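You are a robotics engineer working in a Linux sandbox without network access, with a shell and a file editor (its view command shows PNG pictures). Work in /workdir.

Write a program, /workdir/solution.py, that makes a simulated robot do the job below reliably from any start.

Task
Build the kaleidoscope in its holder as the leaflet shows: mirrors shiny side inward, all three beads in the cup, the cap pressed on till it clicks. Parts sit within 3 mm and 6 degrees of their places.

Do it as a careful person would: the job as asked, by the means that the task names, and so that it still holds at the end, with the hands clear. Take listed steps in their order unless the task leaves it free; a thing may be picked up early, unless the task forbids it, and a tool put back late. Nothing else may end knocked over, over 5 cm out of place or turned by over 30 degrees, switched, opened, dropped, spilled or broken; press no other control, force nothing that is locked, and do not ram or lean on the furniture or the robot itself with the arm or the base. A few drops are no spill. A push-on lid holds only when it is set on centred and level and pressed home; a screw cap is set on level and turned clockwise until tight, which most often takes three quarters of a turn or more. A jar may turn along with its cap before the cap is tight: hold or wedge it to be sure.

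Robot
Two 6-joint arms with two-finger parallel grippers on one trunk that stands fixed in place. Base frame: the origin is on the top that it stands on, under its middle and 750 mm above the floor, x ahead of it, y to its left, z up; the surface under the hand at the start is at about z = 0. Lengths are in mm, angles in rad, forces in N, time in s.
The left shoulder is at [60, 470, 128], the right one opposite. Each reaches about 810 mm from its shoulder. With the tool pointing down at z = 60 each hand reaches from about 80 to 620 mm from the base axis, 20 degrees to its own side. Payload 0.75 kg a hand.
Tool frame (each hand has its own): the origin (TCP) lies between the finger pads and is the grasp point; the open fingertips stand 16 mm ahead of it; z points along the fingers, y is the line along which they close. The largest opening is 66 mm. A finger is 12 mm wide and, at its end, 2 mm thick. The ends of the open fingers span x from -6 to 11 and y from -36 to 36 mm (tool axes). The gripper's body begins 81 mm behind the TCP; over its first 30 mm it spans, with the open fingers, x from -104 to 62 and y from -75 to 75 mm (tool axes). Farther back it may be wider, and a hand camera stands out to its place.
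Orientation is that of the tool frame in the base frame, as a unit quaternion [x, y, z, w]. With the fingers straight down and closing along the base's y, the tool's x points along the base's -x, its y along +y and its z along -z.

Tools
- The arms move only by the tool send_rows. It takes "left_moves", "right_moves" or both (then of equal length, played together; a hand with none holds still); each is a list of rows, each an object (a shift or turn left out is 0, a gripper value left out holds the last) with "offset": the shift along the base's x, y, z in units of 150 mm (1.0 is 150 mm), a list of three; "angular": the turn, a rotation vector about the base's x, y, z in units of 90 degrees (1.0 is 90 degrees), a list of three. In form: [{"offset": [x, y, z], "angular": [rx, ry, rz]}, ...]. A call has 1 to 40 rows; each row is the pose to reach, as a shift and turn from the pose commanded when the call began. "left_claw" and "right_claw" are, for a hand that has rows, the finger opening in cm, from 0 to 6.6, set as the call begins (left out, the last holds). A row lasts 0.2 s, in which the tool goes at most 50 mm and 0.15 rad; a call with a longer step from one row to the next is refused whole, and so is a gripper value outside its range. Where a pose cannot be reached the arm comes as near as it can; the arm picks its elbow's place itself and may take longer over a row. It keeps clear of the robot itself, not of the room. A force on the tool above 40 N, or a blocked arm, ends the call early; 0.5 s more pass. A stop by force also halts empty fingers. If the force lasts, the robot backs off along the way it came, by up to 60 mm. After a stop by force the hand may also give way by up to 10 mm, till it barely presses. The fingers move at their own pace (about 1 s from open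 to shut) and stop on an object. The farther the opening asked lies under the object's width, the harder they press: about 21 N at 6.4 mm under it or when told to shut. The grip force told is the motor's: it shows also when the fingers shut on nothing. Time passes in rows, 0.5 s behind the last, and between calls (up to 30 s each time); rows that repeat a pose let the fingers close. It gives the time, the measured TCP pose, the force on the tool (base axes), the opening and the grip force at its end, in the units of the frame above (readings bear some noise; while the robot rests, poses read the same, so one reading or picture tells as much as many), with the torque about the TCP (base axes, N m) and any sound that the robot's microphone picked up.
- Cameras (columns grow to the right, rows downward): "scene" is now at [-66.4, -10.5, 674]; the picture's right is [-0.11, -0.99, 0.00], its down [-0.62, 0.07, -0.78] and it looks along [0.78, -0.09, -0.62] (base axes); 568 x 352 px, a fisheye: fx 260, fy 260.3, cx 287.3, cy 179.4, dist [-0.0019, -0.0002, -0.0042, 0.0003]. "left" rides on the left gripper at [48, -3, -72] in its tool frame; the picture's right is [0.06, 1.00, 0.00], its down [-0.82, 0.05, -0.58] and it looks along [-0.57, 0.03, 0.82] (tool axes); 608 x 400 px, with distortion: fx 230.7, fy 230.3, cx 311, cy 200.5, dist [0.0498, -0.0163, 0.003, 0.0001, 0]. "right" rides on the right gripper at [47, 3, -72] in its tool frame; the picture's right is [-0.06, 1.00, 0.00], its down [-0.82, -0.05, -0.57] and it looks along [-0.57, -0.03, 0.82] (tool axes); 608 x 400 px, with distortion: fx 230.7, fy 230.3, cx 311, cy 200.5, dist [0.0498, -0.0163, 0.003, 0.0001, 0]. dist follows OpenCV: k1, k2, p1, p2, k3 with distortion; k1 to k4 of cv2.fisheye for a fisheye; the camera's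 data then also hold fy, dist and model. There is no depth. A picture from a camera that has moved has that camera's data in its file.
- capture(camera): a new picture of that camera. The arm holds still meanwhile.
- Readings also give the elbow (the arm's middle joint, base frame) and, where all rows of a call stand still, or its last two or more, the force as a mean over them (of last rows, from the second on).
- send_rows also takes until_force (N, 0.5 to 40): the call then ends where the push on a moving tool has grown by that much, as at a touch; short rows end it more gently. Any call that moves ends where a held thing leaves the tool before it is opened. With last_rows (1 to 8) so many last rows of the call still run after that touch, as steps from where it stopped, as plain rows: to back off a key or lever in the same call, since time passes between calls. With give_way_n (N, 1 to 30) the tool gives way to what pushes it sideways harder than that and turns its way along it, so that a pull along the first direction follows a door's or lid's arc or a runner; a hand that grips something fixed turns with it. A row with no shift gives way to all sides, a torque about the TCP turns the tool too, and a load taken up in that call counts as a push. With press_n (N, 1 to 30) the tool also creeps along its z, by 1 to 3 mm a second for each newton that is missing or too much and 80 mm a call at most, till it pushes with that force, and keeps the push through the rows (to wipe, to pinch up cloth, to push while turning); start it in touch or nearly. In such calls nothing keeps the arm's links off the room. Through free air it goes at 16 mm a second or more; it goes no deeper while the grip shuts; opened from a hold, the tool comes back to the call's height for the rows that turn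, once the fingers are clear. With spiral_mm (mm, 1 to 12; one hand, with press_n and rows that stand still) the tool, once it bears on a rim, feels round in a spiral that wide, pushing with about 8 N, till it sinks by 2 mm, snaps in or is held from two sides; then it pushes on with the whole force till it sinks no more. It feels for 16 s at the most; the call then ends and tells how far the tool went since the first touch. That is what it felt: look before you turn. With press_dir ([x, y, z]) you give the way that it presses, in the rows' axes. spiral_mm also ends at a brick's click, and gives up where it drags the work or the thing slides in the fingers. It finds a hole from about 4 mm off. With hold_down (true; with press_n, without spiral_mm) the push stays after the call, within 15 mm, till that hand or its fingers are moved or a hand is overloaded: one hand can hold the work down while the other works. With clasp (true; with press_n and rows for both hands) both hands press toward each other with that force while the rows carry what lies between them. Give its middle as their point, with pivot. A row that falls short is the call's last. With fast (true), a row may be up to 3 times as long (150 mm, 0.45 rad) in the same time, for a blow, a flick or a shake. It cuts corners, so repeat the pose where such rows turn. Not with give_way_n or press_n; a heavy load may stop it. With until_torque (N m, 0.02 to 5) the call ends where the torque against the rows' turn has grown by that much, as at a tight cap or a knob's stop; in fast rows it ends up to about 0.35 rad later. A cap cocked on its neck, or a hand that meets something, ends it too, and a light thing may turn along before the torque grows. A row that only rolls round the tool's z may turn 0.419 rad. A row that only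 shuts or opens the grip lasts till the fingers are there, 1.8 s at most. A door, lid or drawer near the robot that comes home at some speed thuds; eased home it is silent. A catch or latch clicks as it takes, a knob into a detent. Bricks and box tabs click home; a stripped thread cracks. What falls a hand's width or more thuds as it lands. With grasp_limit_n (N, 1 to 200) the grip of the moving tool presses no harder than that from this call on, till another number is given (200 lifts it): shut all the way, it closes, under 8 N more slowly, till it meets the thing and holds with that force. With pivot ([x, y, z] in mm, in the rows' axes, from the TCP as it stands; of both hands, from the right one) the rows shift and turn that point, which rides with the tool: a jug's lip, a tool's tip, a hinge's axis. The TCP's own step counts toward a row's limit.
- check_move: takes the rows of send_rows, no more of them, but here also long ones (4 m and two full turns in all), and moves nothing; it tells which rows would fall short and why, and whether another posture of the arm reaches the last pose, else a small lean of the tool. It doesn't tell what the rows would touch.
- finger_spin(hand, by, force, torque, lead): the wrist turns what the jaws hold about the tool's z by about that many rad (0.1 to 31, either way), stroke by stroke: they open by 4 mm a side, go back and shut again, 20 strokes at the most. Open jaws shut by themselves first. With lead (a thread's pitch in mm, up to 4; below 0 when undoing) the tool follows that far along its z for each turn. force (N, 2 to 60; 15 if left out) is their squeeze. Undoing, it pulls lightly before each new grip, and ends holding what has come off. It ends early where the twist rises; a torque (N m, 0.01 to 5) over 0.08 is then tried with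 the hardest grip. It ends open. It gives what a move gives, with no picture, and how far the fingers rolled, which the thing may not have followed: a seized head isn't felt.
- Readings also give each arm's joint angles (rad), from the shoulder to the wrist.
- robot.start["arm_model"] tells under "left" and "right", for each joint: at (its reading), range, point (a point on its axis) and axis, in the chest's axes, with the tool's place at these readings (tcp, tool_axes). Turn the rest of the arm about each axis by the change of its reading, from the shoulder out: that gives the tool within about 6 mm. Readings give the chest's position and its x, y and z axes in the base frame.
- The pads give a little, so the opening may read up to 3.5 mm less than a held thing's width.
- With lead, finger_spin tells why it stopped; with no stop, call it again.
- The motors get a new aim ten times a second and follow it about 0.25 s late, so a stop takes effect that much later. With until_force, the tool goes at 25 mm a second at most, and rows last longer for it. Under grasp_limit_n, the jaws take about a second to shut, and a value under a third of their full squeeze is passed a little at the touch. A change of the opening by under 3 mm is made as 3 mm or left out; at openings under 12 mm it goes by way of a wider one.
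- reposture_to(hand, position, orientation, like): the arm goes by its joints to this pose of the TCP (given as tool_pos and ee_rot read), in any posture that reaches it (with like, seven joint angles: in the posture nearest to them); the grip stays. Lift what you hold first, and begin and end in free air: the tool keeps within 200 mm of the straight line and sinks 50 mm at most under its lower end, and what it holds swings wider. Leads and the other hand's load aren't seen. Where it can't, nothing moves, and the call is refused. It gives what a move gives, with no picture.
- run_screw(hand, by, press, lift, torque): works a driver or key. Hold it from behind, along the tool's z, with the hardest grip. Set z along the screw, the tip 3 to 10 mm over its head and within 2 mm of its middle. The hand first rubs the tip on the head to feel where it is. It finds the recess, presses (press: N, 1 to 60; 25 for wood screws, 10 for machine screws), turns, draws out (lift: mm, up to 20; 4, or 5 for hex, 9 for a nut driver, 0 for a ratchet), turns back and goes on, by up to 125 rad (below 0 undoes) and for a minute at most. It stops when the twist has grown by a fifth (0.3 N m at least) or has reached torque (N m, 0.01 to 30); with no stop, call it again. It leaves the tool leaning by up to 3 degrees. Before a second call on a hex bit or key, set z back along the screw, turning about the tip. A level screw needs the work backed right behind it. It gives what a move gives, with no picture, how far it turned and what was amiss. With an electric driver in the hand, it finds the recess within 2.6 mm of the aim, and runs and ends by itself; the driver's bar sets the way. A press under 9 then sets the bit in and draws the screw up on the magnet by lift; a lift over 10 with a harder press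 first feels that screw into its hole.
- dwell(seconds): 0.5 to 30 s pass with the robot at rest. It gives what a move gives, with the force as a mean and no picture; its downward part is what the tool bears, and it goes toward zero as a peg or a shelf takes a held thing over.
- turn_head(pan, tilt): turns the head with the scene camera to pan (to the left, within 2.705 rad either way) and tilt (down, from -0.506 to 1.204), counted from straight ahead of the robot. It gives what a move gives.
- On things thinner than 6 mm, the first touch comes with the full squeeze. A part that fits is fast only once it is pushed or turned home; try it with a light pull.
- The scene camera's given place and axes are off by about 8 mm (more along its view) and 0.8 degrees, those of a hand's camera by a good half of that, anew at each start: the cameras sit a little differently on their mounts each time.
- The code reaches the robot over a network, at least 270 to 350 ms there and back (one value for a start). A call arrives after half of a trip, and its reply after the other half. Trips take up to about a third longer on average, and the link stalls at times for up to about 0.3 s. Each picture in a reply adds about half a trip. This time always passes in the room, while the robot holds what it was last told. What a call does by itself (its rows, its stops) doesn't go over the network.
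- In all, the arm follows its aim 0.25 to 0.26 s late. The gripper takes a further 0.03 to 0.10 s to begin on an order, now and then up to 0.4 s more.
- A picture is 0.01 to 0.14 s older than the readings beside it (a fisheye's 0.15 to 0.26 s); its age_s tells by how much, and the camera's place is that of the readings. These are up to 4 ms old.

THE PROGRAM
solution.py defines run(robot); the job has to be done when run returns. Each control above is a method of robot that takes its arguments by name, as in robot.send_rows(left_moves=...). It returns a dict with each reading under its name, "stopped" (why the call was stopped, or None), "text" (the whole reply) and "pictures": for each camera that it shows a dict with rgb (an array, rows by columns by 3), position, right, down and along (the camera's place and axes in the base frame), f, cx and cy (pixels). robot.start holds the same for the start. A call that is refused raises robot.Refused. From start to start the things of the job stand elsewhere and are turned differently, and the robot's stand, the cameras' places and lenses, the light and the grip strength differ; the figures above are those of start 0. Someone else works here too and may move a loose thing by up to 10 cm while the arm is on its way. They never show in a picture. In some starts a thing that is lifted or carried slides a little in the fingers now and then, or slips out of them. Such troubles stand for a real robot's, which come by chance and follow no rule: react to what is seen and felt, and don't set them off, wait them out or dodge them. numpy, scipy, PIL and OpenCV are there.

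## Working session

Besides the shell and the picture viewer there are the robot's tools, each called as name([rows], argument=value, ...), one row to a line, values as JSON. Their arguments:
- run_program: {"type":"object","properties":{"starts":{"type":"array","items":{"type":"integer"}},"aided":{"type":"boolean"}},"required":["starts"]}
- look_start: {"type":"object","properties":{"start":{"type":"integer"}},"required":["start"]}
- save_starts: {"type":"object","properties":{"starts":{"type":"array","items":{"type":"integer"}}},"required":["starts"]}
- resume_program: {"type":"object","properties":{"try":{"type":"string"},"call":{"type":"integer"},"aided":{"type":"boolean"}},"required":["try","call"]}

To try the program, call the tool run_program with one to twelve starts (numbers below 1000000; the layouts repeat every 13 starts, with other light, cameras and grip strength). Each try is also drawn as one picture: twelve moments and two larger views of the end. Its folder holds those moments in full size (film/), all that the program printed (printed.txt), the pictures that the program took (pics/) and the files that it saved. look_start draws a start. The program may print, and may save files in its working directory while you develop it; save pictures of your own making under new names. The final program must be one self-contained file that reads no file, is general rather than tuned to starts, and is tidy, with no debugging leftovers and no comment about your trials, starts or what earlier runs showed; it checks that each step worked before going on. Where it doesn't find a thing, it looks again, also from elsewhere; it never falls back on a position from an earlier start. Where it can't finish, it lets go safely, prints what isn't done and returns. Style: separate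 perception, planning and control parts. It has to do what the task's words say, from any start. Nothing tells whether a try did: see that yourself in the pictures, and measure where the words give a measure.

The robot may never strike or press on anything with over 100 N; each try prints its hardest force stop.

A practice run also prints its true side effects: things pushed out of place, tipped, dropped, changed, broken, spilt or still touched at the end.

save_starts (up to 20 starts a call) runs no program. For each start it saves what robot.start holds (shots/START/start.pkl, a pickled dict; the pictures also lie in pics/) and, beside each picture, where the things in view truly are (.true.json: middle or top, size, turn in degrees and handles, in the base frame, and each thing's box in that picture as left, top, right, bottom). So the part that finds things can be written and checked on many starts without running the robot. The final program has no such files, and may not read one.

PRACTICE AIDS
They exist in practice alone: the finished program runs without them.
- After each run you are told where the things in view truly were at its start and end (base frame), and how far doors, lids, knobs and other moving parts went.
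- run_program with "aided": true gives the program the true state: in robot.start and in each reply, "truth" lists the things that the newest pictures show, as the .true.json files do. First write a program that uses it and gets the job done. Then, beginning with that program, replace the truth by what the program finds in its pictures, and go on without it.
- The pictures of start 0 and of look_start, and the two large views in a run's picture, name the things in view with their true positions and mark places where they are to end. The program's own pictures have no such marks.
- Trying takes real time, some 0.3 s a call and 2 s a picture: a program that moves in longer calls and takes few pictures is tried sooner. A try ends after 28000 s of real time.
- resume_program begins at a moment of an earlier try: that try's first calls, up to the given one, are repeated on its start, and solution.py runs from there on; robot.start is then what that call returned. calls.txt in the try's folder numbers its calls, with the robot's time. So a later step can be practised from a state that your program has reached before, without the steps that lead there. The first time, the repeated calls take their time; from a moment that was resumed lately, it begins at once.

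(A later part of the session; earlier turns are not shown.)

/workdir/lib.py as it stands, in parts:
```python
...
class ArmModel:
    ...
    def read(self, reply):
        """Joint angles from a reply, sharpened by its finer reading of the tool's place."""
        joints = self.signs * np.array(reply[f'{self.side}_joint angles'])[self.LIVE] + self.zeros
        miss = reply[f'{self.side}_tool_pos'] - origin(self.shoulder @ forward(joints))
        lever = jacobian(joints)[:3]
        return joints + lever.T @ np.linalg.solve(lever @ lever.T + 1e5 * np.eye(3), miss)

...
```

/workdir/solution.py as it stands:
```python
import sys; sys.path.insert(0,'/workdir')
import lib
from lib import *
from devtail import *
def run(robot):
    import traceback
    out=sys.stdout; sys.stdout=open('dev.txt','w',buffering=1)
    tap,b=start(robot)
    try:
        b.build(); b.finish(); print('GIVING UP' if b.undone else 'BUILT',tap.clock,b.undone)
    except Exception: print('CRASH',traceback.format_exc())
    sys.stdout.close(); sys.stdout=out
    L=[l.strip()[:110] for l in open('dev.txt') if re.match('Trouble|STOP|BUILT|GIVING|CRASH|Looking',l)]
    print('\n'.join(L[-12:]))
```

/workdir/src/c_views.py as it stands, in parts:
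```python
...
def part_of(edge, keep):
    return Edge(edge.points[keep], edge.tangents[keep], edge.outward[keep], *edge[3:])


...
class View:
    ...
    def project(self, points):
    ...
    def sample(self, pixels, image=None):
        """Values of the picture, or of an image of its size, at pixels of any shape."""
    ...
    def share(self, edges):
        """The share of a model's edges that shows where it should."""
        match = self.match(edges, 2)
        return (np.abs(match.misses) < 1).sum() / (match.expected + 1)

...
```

```bash
cd /workdir && sed -n 164,200p runs/035_start1008/dev.txt | cut -c1-220; cat src/g_plans.py
```

```text
   seat yellow bead #373 share 0.71 at [ -6.7  11.  150.7] tilt 0.3 ERR [ 1.3 -0.  -0.3] t37
   seat green bead #373 share 0.90 at [ -4.4  -5.  150.9] tilt 0.3 ERR [ 0.6 -0.  -0.1] t0
[373 686s] mount cap
[373 686s] take cap left score 6.1 az -64 lean 48
   confirm cap #378 share 0.96 at [  2.3 308.4  29.5] tilt 0.3 ERR [ 0.3  0.4 -0.5] t0
    settle 1 [ 0.   0.9 -0.7  0.1  0.2  0.2]
   confirm cap #383 share 0.88 at [  2.1 308.1  29.4] tilt 0.4 ERR [ 0.1  0.1 -0.6] t0
    settle 0 [-0.2  0.1  0.1 -0.2 -0.2 -0. ]
    width 55.2
   held cap #393 share 0.94 at [  3.3 306.8  61.2] tilt 9.4 moved [ 0.8 -1.5 -9.1 -8.1 -4.1 -0. ] ERR [ 0.3 -0.2  0.2] t9
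    settle 1 [ 0.2  0.3 -0.7  0.  -0.1  0.2]
Trouble: the cap cannot be put on as it is held.
[406 741s] mount cap
[406 741s] take cap left score 6.1 az -64 lean 48
   confirm cap #410 share 0.94 at [  2.3 308.3  29.7] tilt 0.5 ERR [ 0.3  0.3 -0.3] t0
    settle 0 [-0.6 -0.4  0.9  0.1 -0.1 -0.1]
   confirm cap #414 share 0.90 at [  2.3 308.4  29.6] tilt 0.5 ERR [ 0.3  0.4 -0.4] t0
    settle 0 [-0.1  0.1 -0.3  0.   0.   0. ]
    width 55.2
   held cap #424 share 0.65 at [  3.1 307.6  70.7] tilt 0.5 moved [ 0.3 -0.7  0.7 -0.2 -0.   0. ] ERR [ 0.1 -0.4  0.7] t0
[424 766s] hover cap score 3.4
    settle 0 [ 0.3 -0.7 -1.3  0.1  0.1  0.1]
   held cap #426 share 0.60 at [ -0.1  -0.5 205. ] tilt 0.6 moved [ 0.3 -0.2 -0.1  0.5 -0.4  0. ] ERR [-0.1 -0.5  1. ] t1
   tube tube #426 share 0.83 at [-0.1 -1.  74.8] tilt 0.0 moved [-0.1 -0.  -0.   0.   0.   0. ] ERR [-0.1 -1.  -0.2] t0
[426 771s] watch cap
   held cap #430 share 0.62 at [  0.5  -0.2 206.3] tilt 0.8 moved [0.7 0.2 1.3 0.3 0.1 0. ] ERR [0.5 0.8 1.3] t1
   tube tube #430 share 0.58 at [ 0.5  0.1 74.9] tilt 0.7 moved [-0.1  0.5  0.  -0.5  0.5 -0. ] ERR [ 0.5  0.1 -0.1] t0
    settle 1 [-0.3  0.4  0.4 -0.2  0.2  0. ]
[431 782s] down cap
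    down 2.1 [-0.5  0.9 -2.1  0.3  0.2 -0.1] [ 6.  -5.8  4.1]
[446 805s] inspect
   seat cap #449 share 0.87 at [  0.7  -0.2 153.6] tilt 0.5 moved [-0.5 -1.1  1.2  0.6 -1.1 -0. ] ERR [ 0.7 -0.2  0.6] t0
[449 816s] press
    settle 0 [-0.2 -0.4  0.   0.1  0.  -0.2]
    settle 1 [-0.2 -0.1  0.   0.1  0.1  0.1]
    press 4 0.0 [9.5 8.6 5.2] 0
    press 7 0.2 [4.2 5.3 5.4] 0
# ======================================================================================
# Planning: grasps, placements and viewpoints
# ======================================================================================

Pick = namedtuple('Pick', 'score side tool opening')

FINGER_CORNER = np.array([8.4, 0.0, 16.0])
PAD = np.array([3.4, 0.0, 9.0])
APPROACH, LIFT, HOVER_GAP = 75.0, 40.0, 14.0
TRIES_PER_GRIP = 3
# Where the fingers' lowest corner takes a part: so far past its axis and above its underside.
GRIP = {'collar': (3.0, 5.0), 'cup': (3.0, 15.0), 'cap': (4.5, 19.0), 'mirror': (4.0, 101.0),
        **dict.fromkeys(BEADS, (0.5, 1.8))}
# Height of a part's middle where the hand lets it go.
RELEASE = {'collar': 87.0, 'cup': 152.0, 'cap': 153.5, **dict.fromkeys(BEADS, 172.0)}


def seat_of(name, facing=None):
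    """A part's place on the tube; a mirror's shiny side looks toward a heading."""
    if kind_of(name) == 'mirror':
        return yawed(facing) @ shift([-SLOT_APOTHEM, 0, SEATED_TOP - MIRROR_SIZE[2] / 2])
    return shift(SEAT.get(name, SEAT['cup']) * Z)


def grips(opening, name):
    """Whether shut fingers are as far apart as this part would hold them."""
    widths = MIRROR_SIZE[:2] if name in MIRRORS else [2 * RADIUS[name]]
    return any(max(width - 5, 0.5) < opening < width + 1.5 for width in widths)


def foot_of(load):
    """The middle of a held part's underside, in the tool's frame."""
    return place(load.pose, -height_of(load.name) / 2 * Z[None])[0]


def raised(pose, height):
    return shift(height * Z) @ pose


def backed_off(tool, distance):
    return tool @ shift(-distance * Z)


class Scene:
    """Where things are believed to be: loose parts on the board, built ones on the tube."""

    def __init__(self):
        self.parts, self.built, self.leaflet, self.tube = {}, {}, None, np.eye(4)

    def top(self):
        """Height of what has been built so far."""
        tops = [pose[2, 3] + HEIGHT[name] / 2 for name, pose in self.built.items() if name in SEAT]
        return max([TUBE_TOP, *tops])

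    def obstacles(self, without=(), tube=True):
        things = [upright_cylinder(0, 0, HOLDER_RADIUS, HOLDER_TOP)]
        if tube:
            things.append(upright_cylinder(0, 0, TUBE_RADIUS, TUBE_TOP)._replace(
                pose=self.tube @ shift(TUBE_TOP / 2 * Z)))
            things += [part_shape(name, self.tube @ pose) for name, pose in self.built.items()
                       if name in SEAT and name not in without]
        things += [upright_cylinder(x, y, RING_RADIUS, RING_TOP) for x, y in RINGS]
        things += [box(shift([x, y, 15]), 10, 21, 8) for x, y in STANDS]
        things += [part_shape(*part) for part in self.parts.items() if part[0] not in without]
        if self.leaflet is not None:
            slope = self.leaflet @ about(1, -np.radians(LEAFLET_LEAN))
            length = LEAFLET_HEIGHT / np.cos(np.radians(LEAFLET_LEAN))
            sheet = box(slope @ shift([-4, 0, length / 2]), 8, LEAFLET_WIDTH / 2 + 4, length / 2)
            things += [sheet, box(self.leaflet @ shift([-135, 0, 80]), 60, 155, 80)]
        return things


def rate(space, *tool_sets):
    """Scores for candidates, each of which has to take all its poses; -inf if one is not free."""
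    postures = [space.model.solve(tools) for tools in tool_sets]
    reached = ~np.isnan(np.sum(postures, (0, 2)))
    postures = [np.where(reached[:, None], joints, np.nan) for joints in postures]
    clearance = np.min([space.clearance(joints) for joints in postures], 0)
    room = np.nan_to_num(np.min([space.model.room(joints) for joints in postures], 0))
    comfort = 1.5 * np.minimum(clearance, 1) + 0.3 * np.minimum(clearance, 2.5)
    return np.where(clearance > 0.15, comfort + 4 * np.minimum(room, 0.28), -np.inf)


def grip_poses(name, headings, leans):
    """Tool poses in a part's frame for taking it from these sides."""
    past, above = GRIP[kind_of(name)]
    corner = yawed(headings) @ shift([past, 0, above - height_of(name) / 2])
    return corner @ pointing(0, leans) @ shift(-FINGER_CORNER)


def ways_in(scene, name, facing=None):
    """Candidate ways for a part onto the tube, as its poses above, halfway and on its seat.

    A round part may come with any turn. A mirror may start tipped in its own plane, about its
    lower end, which shortens the reach. Each way comes with a cost.
    """
    half = height_of(name) / 2
    if facing is None:
        spot = 8 * yawed(120 * BEADS.index(name))[:2, 0] if name in BEADS else (0.0, 0.0)
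        seats = shift([*spot, RELEASE[name]]) @ yawed(np.arange(-180, 180, 5))
        rise = max(scene.top() + HOVER_GAP + half - RELEASE[name], HOVER_GAP)
        return np.array([raised(seats, rise), raised(seats, rise / 2), seats]), 0.0
    tips = np.array([0, 2, -2, 4, -4, 6, -6, 9, -9])
    seats = np.tile(seat_of(name, facing), (len(tips), 1, 1))
    rise = TUBE_TOP + HOVER_GAP + 2 * half - SEATED_TOP
    above = raised(seats, rise) @ shift(-half * Z) @ about(0, np.radians(tips)) @ shift(half * Z)
    return np.array([above, raised(seats, rise - 60), seats]), np.abs(tips) / 12


def tools_for(name, poses, held):
    """Tool poses that bring a held part to poses; a mirror only as deep as the fingers can go."""
    tools = poses @ inverse(held)
    if kind_of(name) == 'mirror':
        corner = place(tools, FINGER_CORNER[None])[..., 0, 2]
        tools = shift(np.multiply.outer(np.maximum(TUBE_TOP + 4.5 - corner, 0), Z)) @ tools
    return tools


def plan_placement(model, scene, name, held, facing=None):
    """Score and poses, in the tube's frame, of the best way in for a part that is held thus."""
    ways, costs = ways_in(scene, name, facing)
    width = 2 * RADIUS[name] if facing is None else 30.0
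    space = Space(model, scene.obstacles(tube=False), min(width + 10, FULL_OPENING))
    scores = rate(space, *tools_for(name, scene.tube @ ways, held)) - costs
    return scores.max(), ways[:, scores.argmax()]


def sidestep(name, blocks):
    """A small shift, in a new direction for each time that a part's way was blocked."""
    distance = blocks % TRIES_PER_GRIP * (0.5 if name in MIRRORS else 0.7)
    return shift(distance * yawed(137 * blocks)[:3, 0])


def ready_pose(name, tool, share=1.0):
    """Where the hand waits before it takes a part, or a share of the way back there."""
    if kind_of(name) == 'mirror':
        return raised(tool, share * LIFT)
    return backed_off(tool, share * APPROACH)


def lift_for(scene, name, pose):
    """How far a part has to be lifted to come free."""
    if np.hypot(*origin(pose)[:2]) > TUBE_RADIUS:
        return LIFT
    return scene.top() + HOVER_GAP + height_of(name) / 2 - pose[2, 3]


def rate_picks(model, scene, name, tools, opening, without):
    space = Space(model, scene.obstacles(without), opening)
    halfway, ready = ready_pose(name, tools, 0.5), ready_pose(name, tools)
    return rate(space, tools, halfway, ready, raised(tools, LIFT))


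def best_of(picks, deed):
    best = max(picks, key=lambda pick: pick.score)
    if best.score == -np.inf:
        raise Trouble(f'there is no free way to {deed}')
    return best


def plan_round_pick(models, scene, name, shunned=()):
    """The best way to take a round part such that the same hand can also put it on."""
    steps = np.arange(20, 53, 4)
    headings, leans = grid(np.arange(-176, 181, 8), steps)
    tools = scene.parts[name] @ grip_poses(name, headings, leans)
    opening = 36.0 if name in BEADS else FULL_OPENING
    picks = []
    for model in models:
        placing = [plan_placement(model, scene, name, inverse(grip))[0]
                   for grip in grip_poses(name, 0 * steps, steps)]
        scores = rate_picks(model, scene, name, tools, opening, [name])
        scores += np.tile(placing, len(tools) // len(steps))
        radial = unit((origin(scene.parts[name]) - origin(model.base))[:2])
        off_radial = np.degrees(np.arccos(np.clip(unit(tools[:, :2, 2]) @ radial, -1, 1)))
        scores -= np.abs(leans - 30) / 40 + off_radial / 150
        for earlier in shunned:
            alike = tools[:, :3, 2] @ earlier.tool[:3, 2] > 0.99
            scores -= 0.5 * (earlier.side == model.side) * alike
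        picks.append(Pick(scores.max(), model.side, tools[scores.argmax()], opening))
    return best_of(picks, f'take the {name}')


def plan_mirror_pick(models, scene, name, facing, gone=(), placings=None):
    """The best way to take a mirror, by its faces or its edges, for one slot."""
    leans = np.arange(20, 63, 2.5)
    picks, placings = [], {} if placings is None else placings
    for model, heading in itertools.product(models, (0, 90, 180, -90)):
        holds = grip_poses(name, np.full(len(leans), heading), leans)
        by_faces = heading % 180 != 0
        tools, opening = scene.parts[name] @ holds, 30.0 if by_faces else 48.0
        scores = rate_picks(model, scene, name, tools, opening, [name, *gone])
        for i in np.flatnonzero(scores > -np.inf):
            key = model.side, heading, i, facing
            if key not in placings:
                placings[key] = plan_placement(model, scene, name, inverse(holds[i]), facing)[0]
            scores[i] += placings[key]
        scores += 0.3 * by_faces - np.abs(leans - 35) / 80
        picks.append(Pick(scores.max(), model.side, tools[scores.argmax()], opening))
    return max(picks, key=lambda pick: pick.score)


def plan_mirrors(models, scene, names, facings):
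    """Which mirror to take next, and for which slot, so that the others can follow."""
    picks, placings = {}, {}

    def score(*step):
        if step not in picks:
            picks[step] = plan_mirror_pick(models, scene, *step, placings)
        return max(picks[step].score, -20)

    def worth(sequence):
        scores = [score(name, facing, frozenset(earlier for earlier, _ in sequence[:i]))
                  for i, (name, facing) in enumerate(sequence)]
        return sum(scores) + min(scores) + 1e-3 * scores[0]

    sequences = [list(zip(order, slots)) for order in itertools.permutations(names)
                 for slots in itertools.permutations(facings)]
    if DEBUG > 1: print(max(sequences, key=worth))  #D
    return max(sequences, key=worth)[0]


def plan_view(space, target, distances, liking, rolls=(0, 45, -45, 90, -90, 135, -135, 165, -165)):
    """The posture that best shows a target to a hand's camera, above the gap between the fingers.

    liking rates the directions (n x 3) from the camera to the target.
    """
    headings, leans, rolls, distances = grid(np.arange(-150, 151, 12), np.arange(0, 81, 10),
                                             rolls, distances)
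    turns, mount = pointing(headings, leans, rolls), space.model.mount()
    ways = (turns @ mount)[:, :3, :3] @ unit(np.array([0, -0.25, 1]))
    tools = shift(target - distances[:, None] * ways - turns[:, :3, :3] @ origin(mount)) @ turns
    joints = space.model.solve(tools)
    scores = liking(ways) - np.abs(rolls) / 900 - (distances - distances.min()) / 400
    scores = np.where(np.isnan(joints).any(1), -np.inf, scores)
    scores += 2 * np.minimum(np.nan_to_num(space.model.room(joints)), 0.15)
    for batch in np.array_split(np.argsort(-scores), len(scores) // 60):
        free = batch[space.clearance(joints[batch], TRAVEL_GAP) > 1.3]
        if len(free):
            return joints[free[0]]
    raise Trouble(f'the {space.model.side} camera cannot get a view of a place')


def toward(heading, dip):
    """A liking for views toward a heading and so many degrees below the level."""
    way = pointing(heading, 90 - dip)[:3, 2]
    return lambda ways: -2 * np.arccos(np.clip(ways @ way, -1, 1))


def onto_face(facing):
    """A liking for views square onto a mirror, best from its green side."""
    normal = yawed(facing)[:3, 0]
    return lambda ways: (1.5 * np.minimum(np.abs(ways @ normal), 0.8) + 0.4 * (ways @ normal > 0.35)
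                         - 2 * np.abs(ways[:, 2] + 0.45))


def at_dip(dip):
    """A liking for views from any side, so many degrees below the level."""
    return lambda ways: -3 * np.abs(np.arcsin(ways[:, 2]) + np.radians(dip))


def plan_press(models, scene, top):
    """Side and pose for shut fingers whose corner rests on a point over the tube."""
    headings, leans = grid(np.arange(-120, 121, 4), np.arange(0, 50, 2))
    tools = shift(top) @ pointing(headings, leans) @ shift(-FINGER_CORNER)
    picks = []
    for model in models:
        space = Space(model, scene.obstacles(tube=False), 0.0)
        scores = rate(space, raised(tools, 25), tools, raised(tools, -10)) - leans / 40
        picks.append(Pick(scores.max(), model.side, tools[scores.argmax()], 0.0))
    return best_of(picks, 'press on the tube')
```

```bash
cd /workdir && python3 - <<'E'
p='src/c_views.py'; s=open(p).read()
old='''        """The share of a model's edges that shows where it should."""
        match = self.match(edges, 2)
'''
new='''        """The share of a model's edges that shows where it should, burnt-out spots left aside."""
        edges = [part_of(edge, self.sample(self.project(edge.points)).min(-1) < 245)
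                 for edge in edges]
        match = self.match(edges, 2)
'''
assert old in s
open(p,'w').write(s.replace(old,new))
E
grep -n "\.share(" src/*.py; cat build.py; cat src/f_space.py src/h_control.py
```

```text
src/d_calibration.py:146:            share = np.mean([view.share(untouched_board_edges(view.eye())) for view in views])
"""python3 build.py [final | devfile]  -> lib.py (dev lines kept) and solution.py"""
import glob,sys,re
def source(dev):
    out=[]
    for f in sorted(glob.glob('/workdir/src/?_*.py')):
        L=open(f).read().rstrip('\n').split('\n')
        if not dev: L=[l for l in L if not l.rstrip().endswith('#D')]
        out.append('\n'.join(L))
    return '\n\n\n'.join(out)+'\n'
open('/workdir/lib.py','w').write(source(True))
if len(sys.argv)>1:
    if sys.argv[1]=='final': open('/workdir/solution.py','w').write(source(False))
    else: open('/workdir/solution.py','w').write("import sys; sys.path.insert(0,'/workdir')\nimport lib\nfrom lib import *\nfrom devtail import *\n"+open(sys.argv[1]).read())
# ======================================================================================
# Planning: free space and routes
# ======================================================================================
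# An arm is a set of balls, each with the gap that it needs. A clearance is the smallest
# ratio of true gap to needed gap: 1 is comfortable, 0 is a touch.

Obstacle = namedtuple('Obstacle', 'pose half round')
Load = namedtuple('Load', 'name pose')

# Each row: x (for a section, its half width), y (on a finger, from the pad), z, radius, needed gap.
FINGER_SECTIONS = ((4, 1, 15, 1.3, 3), (5, 2.2, 10, 2.4, 3), (6, 4, 3, 4, 4), (7.5, 6, -7, 6.5, 4),
                   (9.5, 9, -20, 9.5, 5), (16, 11, -38, 13, 6), (16, 12, -58, 15, 8))
FINGER_BALLS = np.array([[3.4 + x, *rest] for half_width, *rest in FINGER_SECTIONS
                         for x in (-half_width, 0, half_width)])
BODY_BALLS = np.array([[x, y, -88, 18, 12] for x in (-15, 20) for y in range(-60, 61, 24)]
                      + [[49, y, -77, 20, 9] for y in (-12, 12)]
                      + [[x, 0, -104, 30, 12] for x in (-80, -45)]
                      + [[0, 0, z, 38, 12] for z in (-125, -160, -200)], float)
UPPER_ARM_BALLS = np.array([[0, 0, z, 30, 15] for z in range(90, 301, 35)], float)
FOREARM_BALLS = np.array([[x, 0, 0, 34, 15] for x in range(0, 281, 40)], float)
FINGERTIPS = 18
TRAVEL_GAP = 18.0
JOINT_LEVERS = np.array([600.0, 600.0, 450.0, 200.0, 230.0, 110.0])


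def hand_balls(opening):
    fingers = (FINGER_BALLS + [0, opening / 2, 0, 0, 0])[:, None] * [[1] * 5, [1, -1, 1, 1, 1]]
    return np.vstack([fingers.reshape(-1, 5), BODY_BALLS])


def part_shape(name, pose):
    if name in MIRRORS:
        return box(pose, *MIRROR_SIZE / 2)
    return Obstacle(pose, np.array([RADIUS[name], RADIUS[name], HEIGHT[name] / 2]), True)


def load_balls(load):
    half = part_shape(*load).half
    radius = np.clip(half.min(), 6, 11)
    axes = [np.linspace(-inner, inner, int(2 * inner / radius / 1.5) + 2)
            for inner in np.maximum(half - radius, 0)]
    points = np.unique(np.column_stack(grid(*axes)), axis=0)
    return np.column_stack([place(load.pose, points), np.tile([radius, 3], (len(points), 1))])


def box(pose, *half):
    return Obstacle(pose, np.array(half, float), False)


def upright_cylinder(x, y, radius, top):
    return Obstacle(shift([x, y, top / 2]), np.array([radius, radius, top / 2]), True)


def gaps(points, obstacle):
    """Signed distances from points to an obstacle."""
    local = np.abs((points - origin(obstacle.pose)) @ obstacle.pose[:3, :3])
    if obstacle.round:
        local = np.stack([np.hypot(local[..., 0], local[..., 1]), local[..., 2]], -1)
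    beyond = local - (obstacle.half[1:] if obstacle.round else obstacle.half)
    return np.linalg.norm(np.maximum(beyond, 0), axis=-1) + np.minimum(beyond.max(-1), 0)


def arm_balls(model, joints, opening, load=None):
    """Centres (... x n x 3), radii and needed gaps of an arm's balls."""
    frames = model.frames(joints)
    hand = hand_balls(opening)
    if load is not None:
        hand = np.vstack([hand, load_balls(load)])
    groups = ((6, hand), (2, FOREARM_BALLS), (1, UPPER_ARM_BALLS))
    centres = [place(frames[..., link, :, :], balls[:, :3]) for link, balls in groups]
    sizes = np.vstack([balls[:, 3:] for _, balls in groups])
    return np.concatenate(centres, -2), sizes[:, 0], sizes[:, 1]


class Space:
    """Where one arm may be, with a given opening and load, among obstacles and the other arm."""

    ARM_TO_ARM = 30.0

    def __init__(self, model, obstacles, opening, load=None, other_arm=None):
        self.model, self.obstacles, self.opening, self.load = model, obstacles, opening, load
        self.other_arm = other_arm

    def clearance(self, joints, least_need=0.0):
        """Clearances of postures (n x 6).

        With a least need the arm is on the move: it keeps above any loose part, wherever that
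        may have been put. Otherwise its fingertips may touch the board.
        """
        valid = ~np.isnan(joints).any(-1)
        result = np.full(valid.shape, -np.inf)
        if not valid.any():
            return result
        centres, radii, needs = arm_balls(self.model, joints[valid], self.opening, self.load)
        nearest = centres[..., 2] - BOARD_TOP
        if least_need:
            nearest -= max(HEIGHT.values()) - 8
        else:
            nearest[:, :FINGERTIPS] = np.inf
        for obstacle in self.obstacles:
            nearest = np.minimum(nearest, gaps(centres, obstacle))
        result[valid] = ((nearest - radii) / np.maximum(needs, least_need)).min(1)
        if self.other_arm is not None:
            theirs, their_radii, _ = self.other_arm
            apart = (cdist(centres.reshape(-1, 3), theirs) - their_radii).min(1)
            apart = (apart.reshape(len(centres), -1) - radii).min(1)
            result[valid] = np.minimum(result[valid], apart / self.ARM_TO_ARM)
        return result

    def route(self, start, goal):
        """Corners of the shortest free path found between two postures, or None."""
        nodes = np.vstack([start, goal, self.detours(start, goal)])
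        ends = self.clearance(nodes[:2], TRAVEL_GAP)
        lengths = np.linalg.norm((nodes[:, None] - nodes) * JOINT_LEVERS, axis=2)
        vias = range(2, len(nodes))
        paths = [(0, 1), *((0, i, 1) for i in vias),
                 *((0, i, j, 1) for i, j in itertools.permutations(vias, 2))]
        paths.sort(key=lambda path: lengths[path[:-1], path[1:]].sum() + 40 * len(path))
        known = {}

        def free(i, j):
            if (i, j) not in known:
                known[i, j] = self.passable(nodes[i], nodes[j], nodes[:2], ends)
            return known[i, j]

        for path in paths:
            legs = list(zip(path, path[1:]))
            if free(*legs[0]) and free(*legs[-1]) and all(free(*leg) for leg in legs):
                return nodes[list(path)]
            if len(known) > 600:
                break
        return None

    def passable(self, first, last, ends, end_clearances):
        """Whether a leg is clear; near the path's ends it need only be as clear as they are."""
        count = int(np.linalg.norm((last - first) * JOINT_LEVERS) / 12) + 3
        joints = np.linspace(first, last, count)
        away = np.linalg.norm((joints[:, None] - ends) * JOINT_LEVERS, axis=2)
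        wanted = np.minimum(1, (end_clearances - 0.15 + away / 250).min(1))
        if self.load is not None and self.load.name not in BEADS:
            tilts = tilt_of(self.model.tool(np.vstack([ends, joints])) @ self.load.pose)
            if tilts[2:].max() > tilts[:2].max() + 25:
                return False
        return bool((self.clearance(joints, TRAVEL_GAP) >= wanted).all())

    def detours(self, start, goal):
        """Clear postures above, behind and between two postures."""
        tools = self.model.tool(np.array([start, goal]))
        poses = []
        for tool in tools:
            homeward = unit((origin(self.model.base) - origin(tool)) * [1, 1, 0])
            poses += [shift(up * Z + back * homeward) @ tool
                      for up in (0, 30, 70, 130, 200) for back in (0, 50, 120) if up or back]
        random = np.random.default_rng(0)
        headings = np.degrees(np.arctan2(tools[:, 1, 2], tools[:, 0, 2]))
        leans = 180 - tilt_of(tools)
        for _ in range(120):
            share = random.uniform()
            blend = np.array([share, 1 - share])
            spot = blend @ origin(tools) + random.normal(0, 70, 3)
            spot[2] = random.uniform(180, 400)
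            heading = blend @ headings + random.normal(0, 15)
            poses.append(shift(spot) @ pointing(heading, blend @ leans))
        joints = self.model.solve(np.array(poses))
        return joints[self.clearance(joints, TRAVEL_GAP) > 1][:70]
# ======================================================================================
# Control
# ======================================================================================


class Stopped(Trouble):
    """The robot ended a move early."""


class Arm:
    """Moves one soft arm, leading its joints' sag and friction and correcting by its readings."""

    SAG = np.array([0.0, 2.85, 3.6, 15.0, 9.0, 0.0]) / 1000
    FRICTION = np.array([4.8, 12.7, 8.0, 2.0, 2.1, 4.2]) / 1000
    STIFFNESS = np.array([43.0, 265.0, 227.0, 10.0, 37.0, 10.4])

    def __init__(self, robot, side):
        self.robot, self.side = robot, side
        self.model = ArmModel(robot.start, side)
        self.calibration = Calibration(self.model)
        self.load, self.clicks = None, 0
        self.take(robot.start)
        self.forget_aim()

    def take(self, reply):
        self.joints = self.model.read(reply)
        self.opening = reply[f'{self.side}_grip_width']
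        self.force = np.array(reply[f'{self.side}_ft_force'])  #D
        self.clicks += len(re.findall('heard:.*(?:snap|click)', reply['text']))

    def unsagged(self, joints):
        """The aims that would hold a posture if there were no friction."""
        return joints - self.SAG * gravity_torques(joints)

    def forget_aim(self):
        """Guesses what the motors are told from where the arm is."""
        self.aim, self.aim_known, self.bias = self.unsagged(self.joints), False, np.zeros(6)

    @property
    def tool(self):
        return self.model.tool(self.joints)

    def fix_aim(self):
        """Commands the guessed aim outright, so that it is known again. Needs free air."""
        pose = self.model.shoulder @ forward(self.aim)
        try:
            self.take(self.robot.reposture_to(
                hand=self.side, position=origin(pose).tolist(), like=self.model.as_read(self.aim),
                orientation=Rotation.from_matrix(pose[:3, :3]).as_quat().tolist()))
        except self.robot.Refused:
            return
        self.aim_known = True

    def send(self, aims, **options):
        """Plays a list of joint aims as rows."""
        while len(aims):
            first, poses = forward(self.aim), forward(aims[:40])
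            shifts = origin(poses) - origin(first)
            turns = to_twist(poses @ inverse(first))[:, 3:]
            count = 1 + np.argmax(np.append(np.linalg.norm(turns[1:], axis=1) > 2.7, True))
            rows = [{'offset': (offset / 150).tolist(), 'angular': (turn / (np.pi / 2)).tolist()}
                    for offset, turn in zip(shifts[:count], turns)]
            try:
                reply = self.robot.send_rows(**{f'{self.side}_moves': rows}, **options)
            except self.robot.Refused as refusal:
                raise Stopped(f'a move of the {self.side} arm was refused: {refusal}') from refusal
            self.take(reply)
            if reply['stopped'] or 'out of reach' in reply['text']:
                self.forget_aim()
                print('STOP', reply['text'])  #D
                raise Stopped(f'the {self.side} arm stopped: {reply["stopped"] or "out of reach"}')
            self.aim, aims = aims[count - 1], aims[count:]

    def travel(self, corners):
        """Goes through a route's corners at speed, without feedback."""
        fine = np.vstack([corners[:1]] + [np.linspace(a, b, 41)[1:]
                                          for a, b in zip(corners, corners[1:])])
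        tools = forward(fine)
        steps = to_twist(inverse(tools[:-1]) @ tools[1:])
        effort = np.max([np.linalg.norm(steps[:, :3], axis=1) / 36,
                         np.linalg.norm(steps[:, 3:], axis=1) / 0.11,
                         np.abs(np.diff(fine, axis=0)).max(1) / 0.16], 0)
        covered = np.append(0, np.cumsum(effort))
        count = int(covered[-1]) + 5
        speeds = np.minimum(1, 0.25 * np.minimum(np.arange(1, count + 1), np.arange(count, 0, -1)))
        marks = np.cumsum(speeds) / speeds.sum() * covered[-1]
        path = np.column_stack([np.interp(marks, covered, column) for column in fine.T])
        lead = self.aim - self.unsagged(corners[0])
        plays = [np.clip(lead / self.FRICTION, -1, 1)]
        for move in np.diff(np.vstack([corners[:1], path]), axis=0):
            plays.append(np.clip(plays[-1] + np.clip(move / 0.003, -0.8, 0.8), -1, 1))
        fading = np.outer(ramp(np.arange(count), 4, -1), lead - self.FRICTION * plays[0])
        self.bias = np.zeros(6)
        self.send(self.unsagged(path) + self.FRICTION * plays[1:] + fading)

    def miss(self, pose, point):
        """How far a point on the tool and the tool's turn are from a pose, in world axes."""
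        tool = self.tool
        return np.append((place(pose, point[None]) - place(tool, point[None]))[0],
                         to_twist(pose @ inverse(tool))[3:])

    def step_to(self, pose):
        """One short move; what it leaves undone biases the next."""
        goal = self.model.solve(pose)
        if np.isnan(goal).any():
            raise Trouble(f'the {self.side} arm cannot reach a pose on its way')
        move = goal - self.joints
        distance = np.linalg.norm(origin(pose - self.tool))
        count = int(max(distance / 6, np.abs(move).max() / 0.06)) + 1
        path = self.joints + np.outer(np.append(np.arange(1, count + 1) / count, 1), move)
        self.send(self.unsagged(path) + self.FRICTION * np.tanh(move / 0.001) + self.bias)
        self.bias = 0.85 * self.bias + 0.4 * (goal - self.joints)

    def settle(self, pose, point, tolerance, tries, height=1.5):
        """Corrects until a point on the tool is within a tolerance sideways and in height.

        Returns how far off sideways the point has stayed.
        """
        for _ in range(tries):
            miss = self.miss(pose, point)
            if (np.hypot(*miss[:2]) < tolerance and abs(miss[2]) < height
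                    and np.linalg.norm(miss[3:]) < 0.012 + 0.004 * tolerance):
                break
            self.step_to(pose)
        if DEBUG: print('    settle', _, np.round(self.miss(pose, point) * [1, 1, 1, 57, 57, 57], 1))  #D
        return np.hypot(*self.miss(pose, point)[:2])

    def glide(self, end, stride=15.0, start=None):
        """Moves along a straight line in corrected strides until the end or a mild resistance.

        Returns how far short of the end the tool has stayed.
        """
        start = self.tool if start is None else start
        way = origin(end - start)
        length, turn = np.linalg.norm(way), np.append(0 * X, to_twist(inverse(start) @ end)[3:])
        left, stalls = origin(end - self.tool) @ unit(way), 0
        for _ in range(int(2 * length / stride) + 6):
            if left < 1.5 or stalls == 3:
                break
            asked = left if left < 1.3 * stride else stride
            share = 1 - (left - asked) / length
            self.step_to(shift(share * way) @ start @ from_twist(share * turn))
            before, left = left, origin(end - self.tool) @ unit(way)
            stalls = stalls + 1 if before - left < asked / 3 else 0
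            if DEBUG > 1: print('    glide', np.round(left, 1), stalls, self.force)  #D
        return left

    def set_opening(self, opening):
        """Opens or shuts the fingers and waits for them."""
        options = {f'{self.side}_claw': float(np.clip(opening, 0, FULL_OPENING) / 10)}
        self.send(self.aim[None], **options)
        for _ in range(3):
            before = self.opening
            self.send(np.tile(self.aim, (2, 1)))
            if abs(self.opening - before) < 0.3:
                break

    def bear_down(self, point, most):
        """Pushes down with a point on the tool, harder and harder until there is a click."""
        rest, height, clicks = self.aim, place(self.tool, point[None])[0, 2], self.clicks
        per_newton = -jacobian(self.joints, point)[2] / 1000 / self.STIFFNESS
        for force in np.arange(4, most + 1, 3):
            self.send(rest + np.outer([force - 1.5, force, force], per_newton))
            sunk = height - place(self.tool, point[None])[0, 2]
            if DEBUG: print('    press', force, round(sunk, 1), self.force, self.clicks)  #D
            if self.clicks > clicks or sunk > 12:
                break
        self.send(np.linspace(self.aim, rest, 4))

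    def shoot(self):
        return Shot(self.robot.capture(camera=self.side)['pictures'][self.side], self.opening)

    def look(self):
        """A picture of the hand's camera as a view; it also improves the calibration."""
        return self.calibration.look(self.shoot())


class Arms:
    """Moves both arms along free routes."""

    PARKED = np.array([0.25, -0.15, -0.05, 0.0, 1.6, 0.0])

    def __init__(self, robot, scene):
        self.scene = scene
        self.by_side = {side: Arm(robot, side) for side in SIDES}
        self.models = [arm.model for arm in self]

    def __iter__(self):
        return iter(self.by_side.values())

    def other(self, arm):
        return next(other for other in self if other is not arm)

    def clicks(self):
        """How many clicks have been heard so far."""
        return sum(arm.clicks for arm in self)

    def holder(self, name):
        return next((arm for arm in self if arm.load and arm.load.name == name), None)

    def parked(self, arm):
        return self.PARKED * [-SIDES[arm.side], 1, 1, 1, 1, 1]

    def space(self, arm):
        other = self.other(arm)
        return Space(arm.model, self.scene.obstacles(), arm.opening, arm.load,
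                     arm_balls(other.model, other.joints, other.opening, other.load))

    def go(self, arm, joints):
        route = None if np.isnan(joints).any() else self.space(arm).route(arm.joints, joints)
        if route is None:
            raise Trouble(f'the {arm.side} arm has no free route')
        arm.travel(route)

    def park(self, arm):
        if np.abs(arm.joints - self.parked(arm)).max() > 0.1:
            self.go(arm, self.parked(arm))

    def go_alone(self, arm, pose):
        """Takes a tool to a pose, with the other arm out of the way."""
        self.park(self.other(arm))
        self.go(arm, arm.model.solve(pose))

    def go_to_see(self, arm, target, distances, liking, **options):
        self.go(arm, plan_view(self.space(arm), target, distances, liking, **options))

    def withdraw(self, arm):
        """Draws a hand straight back or up until it is in free air."""
        for _ in range(5):
            space = self.space(arm)
            if space.clearance(arm.joints[None], TRAVEL_GAP)[0] > 0.4:
                break
            tool = arm.tool
            poses = np.array([raised(tool, 30), backed_off(raised(tool, 15), 20),
                              backed_off(tool, 30)])
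            scores = space.clearance(arm.model.solve(poses), TRAVEL_GAP) + [bool(arm.load), 0, 0]
            arm.glide(poses[scores.argmax()])
        if not arm.aim_known:
            arm.fix_aim()
```

```bash
cd /workdir && python3 lint.py; python3 build.py final && python3 -m py_compile solution.py && wc -l solution.py && grep -n "DEBUG\|HOOK\|#D" solution.py; diff solution.py old/solution_028.py; cp solution.py old/solution_036.py; cp -r src old/src_036
```

```text
unused ['_', '__init__', '__iter__', '_eye', 'run']
undefined ['Counter', 'Rotation', 'cdist', 'cv2', 'itertools', 'namedtuple', 'np', 're', 'refusal', 'tool_sets', 'trouble']
local unused seated_mirror_outline {'_eye'}
2108 lines; long: []
2107 solution.py
506,508c506
<         """The share of a model's edges that shows where it should, burnt-out spots left aside."""
<         edges = [part_of(edge, self.sample(self.project(edge.points)).min(-1) < 245)
<                  for edge in edges]
---
>         """The share of a model's edges that shows where it should."""
```

run_program(starts=[185997,481075,296569,269345,733911,140531,288872,109242,136729,256648,636029,527937])

```text
start 185997: the program ran to its end; ended at 770 s after 431 calls; force stops 0; side effects: none; picture: runs/036_start185997/film.png
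truly, at the start (base frame, mm): mirror strip middle [459.0, -145.0, 67.0], turned 90.0 degrees; mirror strip middle [459.0, -205.0, 67.0], turned 90.0 degrees; mirror strip middle [459.0, -265.0, 67.0], turned 90.0 degrees; grip collar middle [506.0, -216.0, 20.0], turned -2.0 degrees; bead cup middle [388.0, 133.0, 27.0], turned -146.0 degrees; glass bead middle [544.0, 81.0, 17.0], turned -120.0 degrees; glass bead middle [555.0, -44.0, 17.0], turned -93.0 degrees; end cap middle [363.0, 6.0, 30.0], turned 156.0 degrees; kaleidoscope leaflet middle [170.0, 44.0, 133.0], turned 90.0 degrees; kaleidoscope tube middle [470.0, 25.0, 75.0], turned 90.0 degrees; kaleidoscope board middle [530.0, 25.0, 22.0], turned 90.0 degrees
truly, at the end (base frame, mm): grip collar middle [471.0, 24.0, 86.0], turned 27.0 degrees; end cap middle [470.0, 25.0, 152.0], turned 152.0 degrees; kaleidoscope tube middle [470.0, 25.0, 75.0], turned 90.0 degrees
The kaleidoscope is built and its cap has clicked.

start 481075: the program ran to its end; ended at 778 s after 430 calls; force stops 0; side effects: none; picture: runs/036_start481075/film.png
truly, at the start (base frame, mm): mirror strip middle [459.0, -145.0, 67.0], turned 90.0 degrees; mirror strip middle [459.0, -205.0, 67.0], turned 90.0 degrees; mirror strip middle [459.0, -265.0, 67.0], turned 90.0 degrees; grip collar middle [610.0, -1.0, 20.0], turned 25.0 degrees; bead cup middle [340.0, 266.0, 22.0], turned 92.0 degrees; glass bead middle [535.0, -72.0, 17.0], turned 16.0 degrees; glass bead middle [615.0, 69.0, 17.0], turned 72.0 degrees; glass bead middle [516.0, 241.0, 17.0], turned 148.0 degrees; end cap middle [392.0, 103.0, 30.0], turned 103.0 degrees; kaleidoscope leaflet middle [184.0, -32.0, 133.0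], turned 91.0 degrees; kaleidoscope tube middle [470.0, 25.0, 75.0], turned 90.0 degrees; kaleidoscope board middle [530.0, 25.0, 22.0], turned 90.0 degrees
truly, at the end (base frame, mm): grip collar middle [470.0, 26.0, 86.0], turned 7.0 degrees; end cap middle [470.0, 25.0, 152.0], turned 79.0 degrees; kaleidoscope tube middle [470.0, 25.0, 75.0], turned 91.0 degrees
The kaleidoscope is built and its cap has clicked.

start 296569: the program ran to its end; ended at 766 s after 414 calls; force stops 0; side effects: none; picture: runs/036_start296569/film.png
truly, at the start (base frame, mm): mirror strip middle [459.0, -145.0, 67.0], turned 90.0 degrees; mirror strip middle [459.0, -205.0, 67.0], turned 90.0 degrees; mirror strip middle [459.0, -265.0, 67.0], turned 90.0 degrees; grip collar middle [520.0, -96.0, 20.0], turned -171.0 degrees; bead cup middle [380.0, 118.0, 27.0], turned 119.0 degrees; glass bead middle [610.0, 32.0, 17.0], turned 141.0 degrees; glass bead middle [506.0, 178.0, 17.0], turned 41.0 degrees; glass bead middle [600.0, 71.0, 17.0], turned 56.0 degrees; end cap middle [487.0, 328.0, 30.0], turned 35.0 degrees; kaleidoscope leaflet middle [211.0, -96.0, 133.0], turned 84.0 degrees; kaleidoscope tube middle [470.0, 25.0, 75.0], turned 90.0 degrees; kaleidoscope board middle [530.0, 25.0, 22.0], turned 90.0 degrees
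truly, at the end (base frame, mm): grip collar middle [470.0, 25.0, 86.0], turned -131.0 degrees; end cap middle [470.0, 26.0, 152.0], turned 20.0 degrees; kaleidoscope leaflet middle [211.0, -96.0, 133.0], turned 84.0 degrees; kaleidoscope tube middle [470.0, 26.0, 75.0], turned 89.0 degrees
The kaleidoscope is built and its cap has clicked.

start 269345: the program ran to its end; ended at 812 s after 449 calls; force stops 0; side effects: none; picture: runs/036_start269345/film.png
truly, at the start (base frame, mm): mirror strip middle [459.0, -195.0, 67.0], turned 90.0 degrees; mirror strip middle [459.0, -255.0, 67.0], turned 90.0 degrees; mirror strip middle [459.0, -315.0, 67.0], turned 90.0 degrees; grip collar middle [529.0, -130.0, 20.0], turned -171.0 degrees; bead cup middle [392.0, -38.0, 27.0], turned -141.0 degrees; glass bead middle [601.0, 297.0, 17.0], turned -39.0 degrees; glass bead middle [501.0, 132.0, 17.0], turned 13.0 degrees; glass bead middle [584.0, -24.0, 17.0], turned 150.0 degrees; end cap middle [343.0, 213.0, 26.0], turned -107.0 degrees; kaleidoscope leaflet middle [175.0, -18.0, 133.0], turned 86.0 degrees; kaleidoscope tube middle [470.0, -25.0, 75.0], turned 90.0 degrees; kaleidoscope board middle [530.0, -25.0, 22.0], turned 90.0 degrees
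truly, at the end (base frame, mm): grip collar middle [469.0, -26.0, 86.0], turned 150.0 degrees; end cap middle [470.0, -26.0, 152.0], turned -68.0 degrees; kaleidoscope tube middle [470.0, -26.0, 75.0], turned 90.0 degrees
Trouble: the fingers missed the cup.
Trouble: the cup is no longer where it was.
The kaleidoscope is built and its cap has clicked.

start 733911: the program ran to its end; ended at 737 s after 424 calls; force stops 0; side effects: none; picture: runs/036_start733911/film.png
truly, at the start (base frame, mm): mirror strip middle [459.0, -145.0, 67.0], turned 90.0 degrees; mirror strip middle [459.0, -205.0, 67.0], turned 90.0 degrees; mirror strip middle [459.0, -265.0, 67.0], turned 90.0 degrees; grip collar middle [638.0, -167.0, 20.0], turned -60.0 degrees; bead cup middle [457.0, 382.0, 27.0], turned 97.0 degrees; glass bead middle [594.0, 75.0, 17.0], turned -153.0 degrees; glass bead middle [518.0, 298.0, 17.0], turned 165.0 degrees; end cap middle [361.0, 86.0, 30.0], turned 3.0 degrees; kaleidoscope leaflet middle [182.0, -65.0, 133.0], turned 87.0 degrees; kaleidoscope tube middle [470.0, 25.0, 75.0], turned 90.0 degrees; kaleidoscope board middle [530.0, 25.0, 22.0], turned 90.0 degrees
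truly, at the end (base frame, mm): grip collar middle [470.0, 26.0, 86.0], turned -53.0 degrees; end cap middle [470.0, 25.0, 152.0], turned 23.0 degrees; kaleidoscope leaflet middle [182.0, -65.0, 133.0], turned 87.0 degrees; kaleidoscope tube middle [470.0, 25.0, 75.0], turned 89.0 degrees
The kaleidoscope is built and its cap has clicked.

start 140531: the program ran to its end; ended at 786 s after 440 calls; force stops 0; side effects: none; picture: runs/036_start140531/film.png
truly, at the start (base frame, mm): mirror strip middle [459.0, -145.0, 67.0], turned 90.0 degrees; mirror strip middle [459.0, -205.0, 67.0], turned 90.0 degrees; mirror strip middle [459.0, -265.0, 67.0], turned 90.0 degrees; grip collar middle [566.0, -37.0, 20.0], turned -175.0 degrees; bead cup middle [389.0, -44.0, 27.0], turned 12.0 degrees; glass bead middle [504.0, 94.0, 17.0], turned -124.0 degrees; glass bead middle [621.0, 53.0, 17.0], turned -167.0 degrees; glass bead middle [617.0, 125.0, 17.0], turned 126.0 degrees; end cap middle [414.0, 299.0, 30.0], turned 10.0 degrees; kaleidoscope leaflet middle [212.0, 70.0, 133.0], turned 87.0 degrees; kaleidoscope tube middle [470.0, 25.0, 75.0], turned 90.0 degrees; kaleidoscope board middle [530.0, 25.0, 22.0], turned 90.0 degrees
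truly, at the end (base frame, mm): grip collar middle [470.0, 25.0, 86.0], turned 141.0 degrees; end cap middle [470.0, 25.0, 152.0], turned -65.0 degrees; kaleidoscope leaflet middle [212.0, 70.0, 133.0], turned 87.0 degrees; kaleidoscope tube middle [470.0, 25.0, 75.0], turned 90.0 degrees
Trouble: the cup is no longer where it was.
The kaleidoscope is built and its cap has clicked.

start 288872: the program ran to its end; ended at 742 s after 419 calls; force stops 0; side effects: none; picture: runs/036_start288872/film.png
truly, at the start (base frame, mm): mirror strip middle [459.0, -145.0, 67.0], turned 90.0 degrees; mirror strip middle [459.0, -205.0, 67.0], turned 90.0 degrees; mirror strip middle [459.0, -265.0, 67.0], turned 90.0 degrees; grip collar middle [585.0, 96.0, 20.0], turned -2.0 degrees; bead cup middle [394.0, 80.0, 27.0], turned -144.0 degrees; glass bead middle [552.0, 166.0, 17.0], turned -54.0 degrees; end cap middle [462.0, 319.0, 30.0], turned 175.0 degrees; kaleidoscope tube middle [470.0, 25.0, 75.0], turned 90.0 degrees; kaleidoscope leaflet middle [182.0, 93.0, 133.0], turned 86.0 degrees; kaleidoscope board middle [530.0, 25.0, 22.0], turned 90.0 degrees
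truly, at the end (base frame, mm): grip collar middle [470.0, 26.0, 86.0], turned -53.0 degrees; end cap middle [470.0, 25.0, 152.0], turned 160.0 degrees; kaleidoscope leaflet middle [182.0, 93.0, 133.0], turned 86.0 degrees; kaleidoscope tube middle [470.0, 25.0, 75.0], turned 89.0 degrees
The kaleidoscope is built and its cap has clicked.

start 109242: the program ran to its end; ended at 835 s after 454 calls; force stops 0; side effects: none; picture: runs/036_start109242/film.png
truly, at the start (base frame, mm): mirror strip middle [459.0, -245.0, 67.0], turned 90.0 degrees; mirror strip middle [459.0, -305.0, 67.0], turned 90.0 degrees; mirror strip middle [459.0, -365.0, 67.0], turned 90.0 degrees; grip collar middle [608.0, -199.0, 20.0], turned -168.0 degrees; bead cup middle [497.0, 65.0, 27.0], turned -98.0 degrees; glass bead middle [645.0, -80.0, 17.0], turned -118.0 degrees; glass bead middle [514.0, -171.0, 17.0], turned 133.0 degrees; end cap middle [376.0, -77.0, 30.0], turned 149.0 degrees; kaleidoscope tube middle [470.0, -75.0, 75.0], turned 90.0 degrees; kaleidoscope leaflet middle [176.0, 26.0, 133.0], turned 94.0 degrees; kaleidoscope board middle [530.0, -75.0, 22.0], turned 90.0 degrees
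truly, at the end (base frame, mm): mirror strip middle [464.0, -85.0, 73.0], turned 151.0 degrees; grip collar middle [470.0, -75.0, 86.0], turned 149.0 degrees; bead cup middle [470.0, -75.0, 152.0], turned -87.0 degrees; glass bead middle [460.0, -67.0, 150.0], turned 40.0 degrees; glass bead middle [476.0, -71.0, 150.0], turned 64.0 degrees; glass bead middle [470.0, -85.0, 151.0], turned 40.0 degrees; end cap middle [470.0, -75.0, 152.0], turned 95.0 degrees; kaleidoscope tube middle [470.0, -75.0, 75.0], turned 91.0 degrees; kaleidoscope board middle [530.0, -75.0, 22.0], turned 90.0 degrees
The kaleidoscope is built and its cap has clicked.

start 136729: the program ran to its end; ended at 805 s after 427 calls; force stops 0; side effects: none; picture: runs/036_start136729/film.png
truly, at the start (base frame, mm): mirror strip middle [459.0, -145.0, 67.0], turned 90.0 degrees; mirror strip middle [459.0, -205.0, 67.0], turned 90.0 degrees; mirror strip middle [459.0, -265.0, 67.0], turned 90.0 degrees; grip collar middle [594.0, 19.0, 20.0], turned -130.0 degrees; bead cup middle [399.0, -27.0, 27.0], turned -100.0 degrees; glass bead middle [583.0, 321.0, 17.0], turned 52.0 degrees; glass bead middle [582.0, 253.0, 17.0], turned -170.0 degrees; glass bead middle [543.0, 138.0, 17.0], turned -149.0 degrees; end cap middle [465.0, 219.0, 30.0], turned -64.0 degrees; kaleidoscope leaflet middle [213.0, 25.0, 133.0], turned 87.0 degrees; kaleidoscope tube middle [470.0, 25.0, 75.0], turned 90.0 degrees; kaleidoscope board middle [530.0, 25.0, 22.0], turned 90.0 degrees
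truly, at the end (base frame, mm): grip collar middle [470.0, 26.0, 86.0], turned -170.0 degrees; end cap middle [470.0, 25.0, 152.0], turned -64.0 degrees; kaleidoscope tube middle [470.0, 25.0, 75.0], turned 89.0 degrees
The kaleidoscope is built and its cap has clicked.

start 256648: the program ran to its end; ended at 754 s after 427 calls; force stops 0; side effects: none; picture: runs/036_start256648/film.png
truly, at the start (base frame, mm): mirror strip middle [409.0, -195.0, 67.0], turned 90.0 degrees; mirror strip middle [409.0, -255.0, 67.0], turned 90.0 degrees; mirror strip middle [409.0, -315.0, 67.0], turned 90.0 degrees; grip collar middle [522.0, -276.0, 20.0], turned 9.0 degrees; bead cup middle [329.0, -186.0, 27.0], turned -46.0 degrees; glass bead middle [484.0, 106.0, 17.0], turned -154.0 degrees; glass bead middle [519.0, 105.0, 17.0], turned -75.0 degrees; glass bead middle [525.0, -41.0, 17.0], turned -39.0 degrees; end cap middle [319.0, 311.0, 30.0], turned -131.0 degrees; kaleidoscope leaflet middle [167.0, -44.0, 133.0], turned 93.0 degrees; kaleidoscope tube middle [420.0, -25.0, 75.0], turned 90.0 degrees; kaleidoscope board middle [480.0, -25.0, 22.0], turned 90.0 degrees
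truly, at the end (base frame, mm): grip collar middle [419.0, -25.0, 86.0], turned 14.0 degrees; end cap middle [420.0, -25.0, 152.0], turned -116.0 degrees; kaleidoscope tube middle [420.0, -25.0, 75.0], turned 90.0 degrees
The kaleidoscope is built and its cap has clicked.

start 636029: the program ran to its end; ended at 748 s after 418 calls; force stops 0; side effects: none; picture: runs/036_start636029/film.png
truly, at the start (base frame, mm): mirror strip middle [459.0, -145.0, 67.0], turned 90.0 degrees; mirror strip middle [459.0, -205.0, 67.0], turned 90.0 degrees; mirror strip middle [459.0, -265.0, 67.0], turned 90.0 degrees; grip collar middle [634.0, 73.0, 20.0], turned 118.0 degrees; bead cup middle [340.0, 175.0, 22.0], turned 169.0 degrees; glass bead middle [561.0, 52.0, 17.0], turned 66.0 degrees; glass bead middle [601.0, 183.0, 17.0], turned -150.0 degrees; glass bead middle [551.0, 345.0, 17.0], turned -95.0 degrees; end cap middle [458.0, 257.0, 30.0], turned -133.0 degrees; kaleidoscope leaflet middle [188.0, -27.0, 133.0], turned 88.0 degrees; kaleidoscope tube middle [470.0, 25.0, 75.0], turned 90.0 degrees; kaleidoscope board middle [530.0, 25.0, 22.0], turned 90.0 degrees
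truly, at the end (base frame, mm): grip collar middle [471.0, 26.0, 86.0], turned 61.0 degrees; end cap middle [470.0, 25.0, 152.0], turned 158.0 degrees; kaleidoscope tube middle [470.0, 25.0, 75.0], turned 90.0 degrees
The kaleidoscope is built and its cap has clicked.

start 527937: the program ran to its end; ended at 844 s after 458 calls; force stops 0; side effects: none; picture: runs/036_start527937/film.png
truly, at the start (base frame, mm): mirror strip middle [459.0, -245.0, 67.0], turned 90.0 degrees; mirror strip middle [459.0, -305.0, 67.0], turned 90.0 degrees; mirror strip middle [459.0, -365.0, 67.0], turned 90.0 degrees; grip collar middle [518.0, -333.0, 20.0], turned 88.0 degrees; bead cup middle [427.0, 54.0, 27.0], turned 21.0 degrees; glass bead middle [648.0, -137.0, 17.0], turned -89.0 degrees; glass bead middle [608.0, 240.0, 17.0], turned -106.0 degrees; glass bead middle [503.0, 109.0, 17.0], turned 48.0 degrees; end cap middle [472.0, 233.0, 30.0], turned 10.0 degrees; kaleidoscope leaflet middle [171.0, -96.0, 133.0], turned 88.0 degrees; kaleidoscope tube middle [470.0, -75.0, 75.0], turned 90.0 degrees; kaleidoscope board middle [530.0, -75.0, 22.0], turned 90.0 degrees
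truly, at the end (base frame, mm): grip collar middle [470.0, -75.0, 86.0], turned 68.0 degrees; end cap middle [469.0, -75.0, 152.0], turned 5.0 degrees; kaleidoscope tube middle [469.0, -75.0, 75.0], turned 90.0 degrees; kaleidoscope leaflet middle [171.0, -96.0, 133.0], turned 88.0 degrees; kaleidoscope board middle [530.0, -75.0, 22.0], turned 90.0 degrees
Trouble: the second mirror did not go on freely.
The kaleidoscope is built and its cap has clicked.
```

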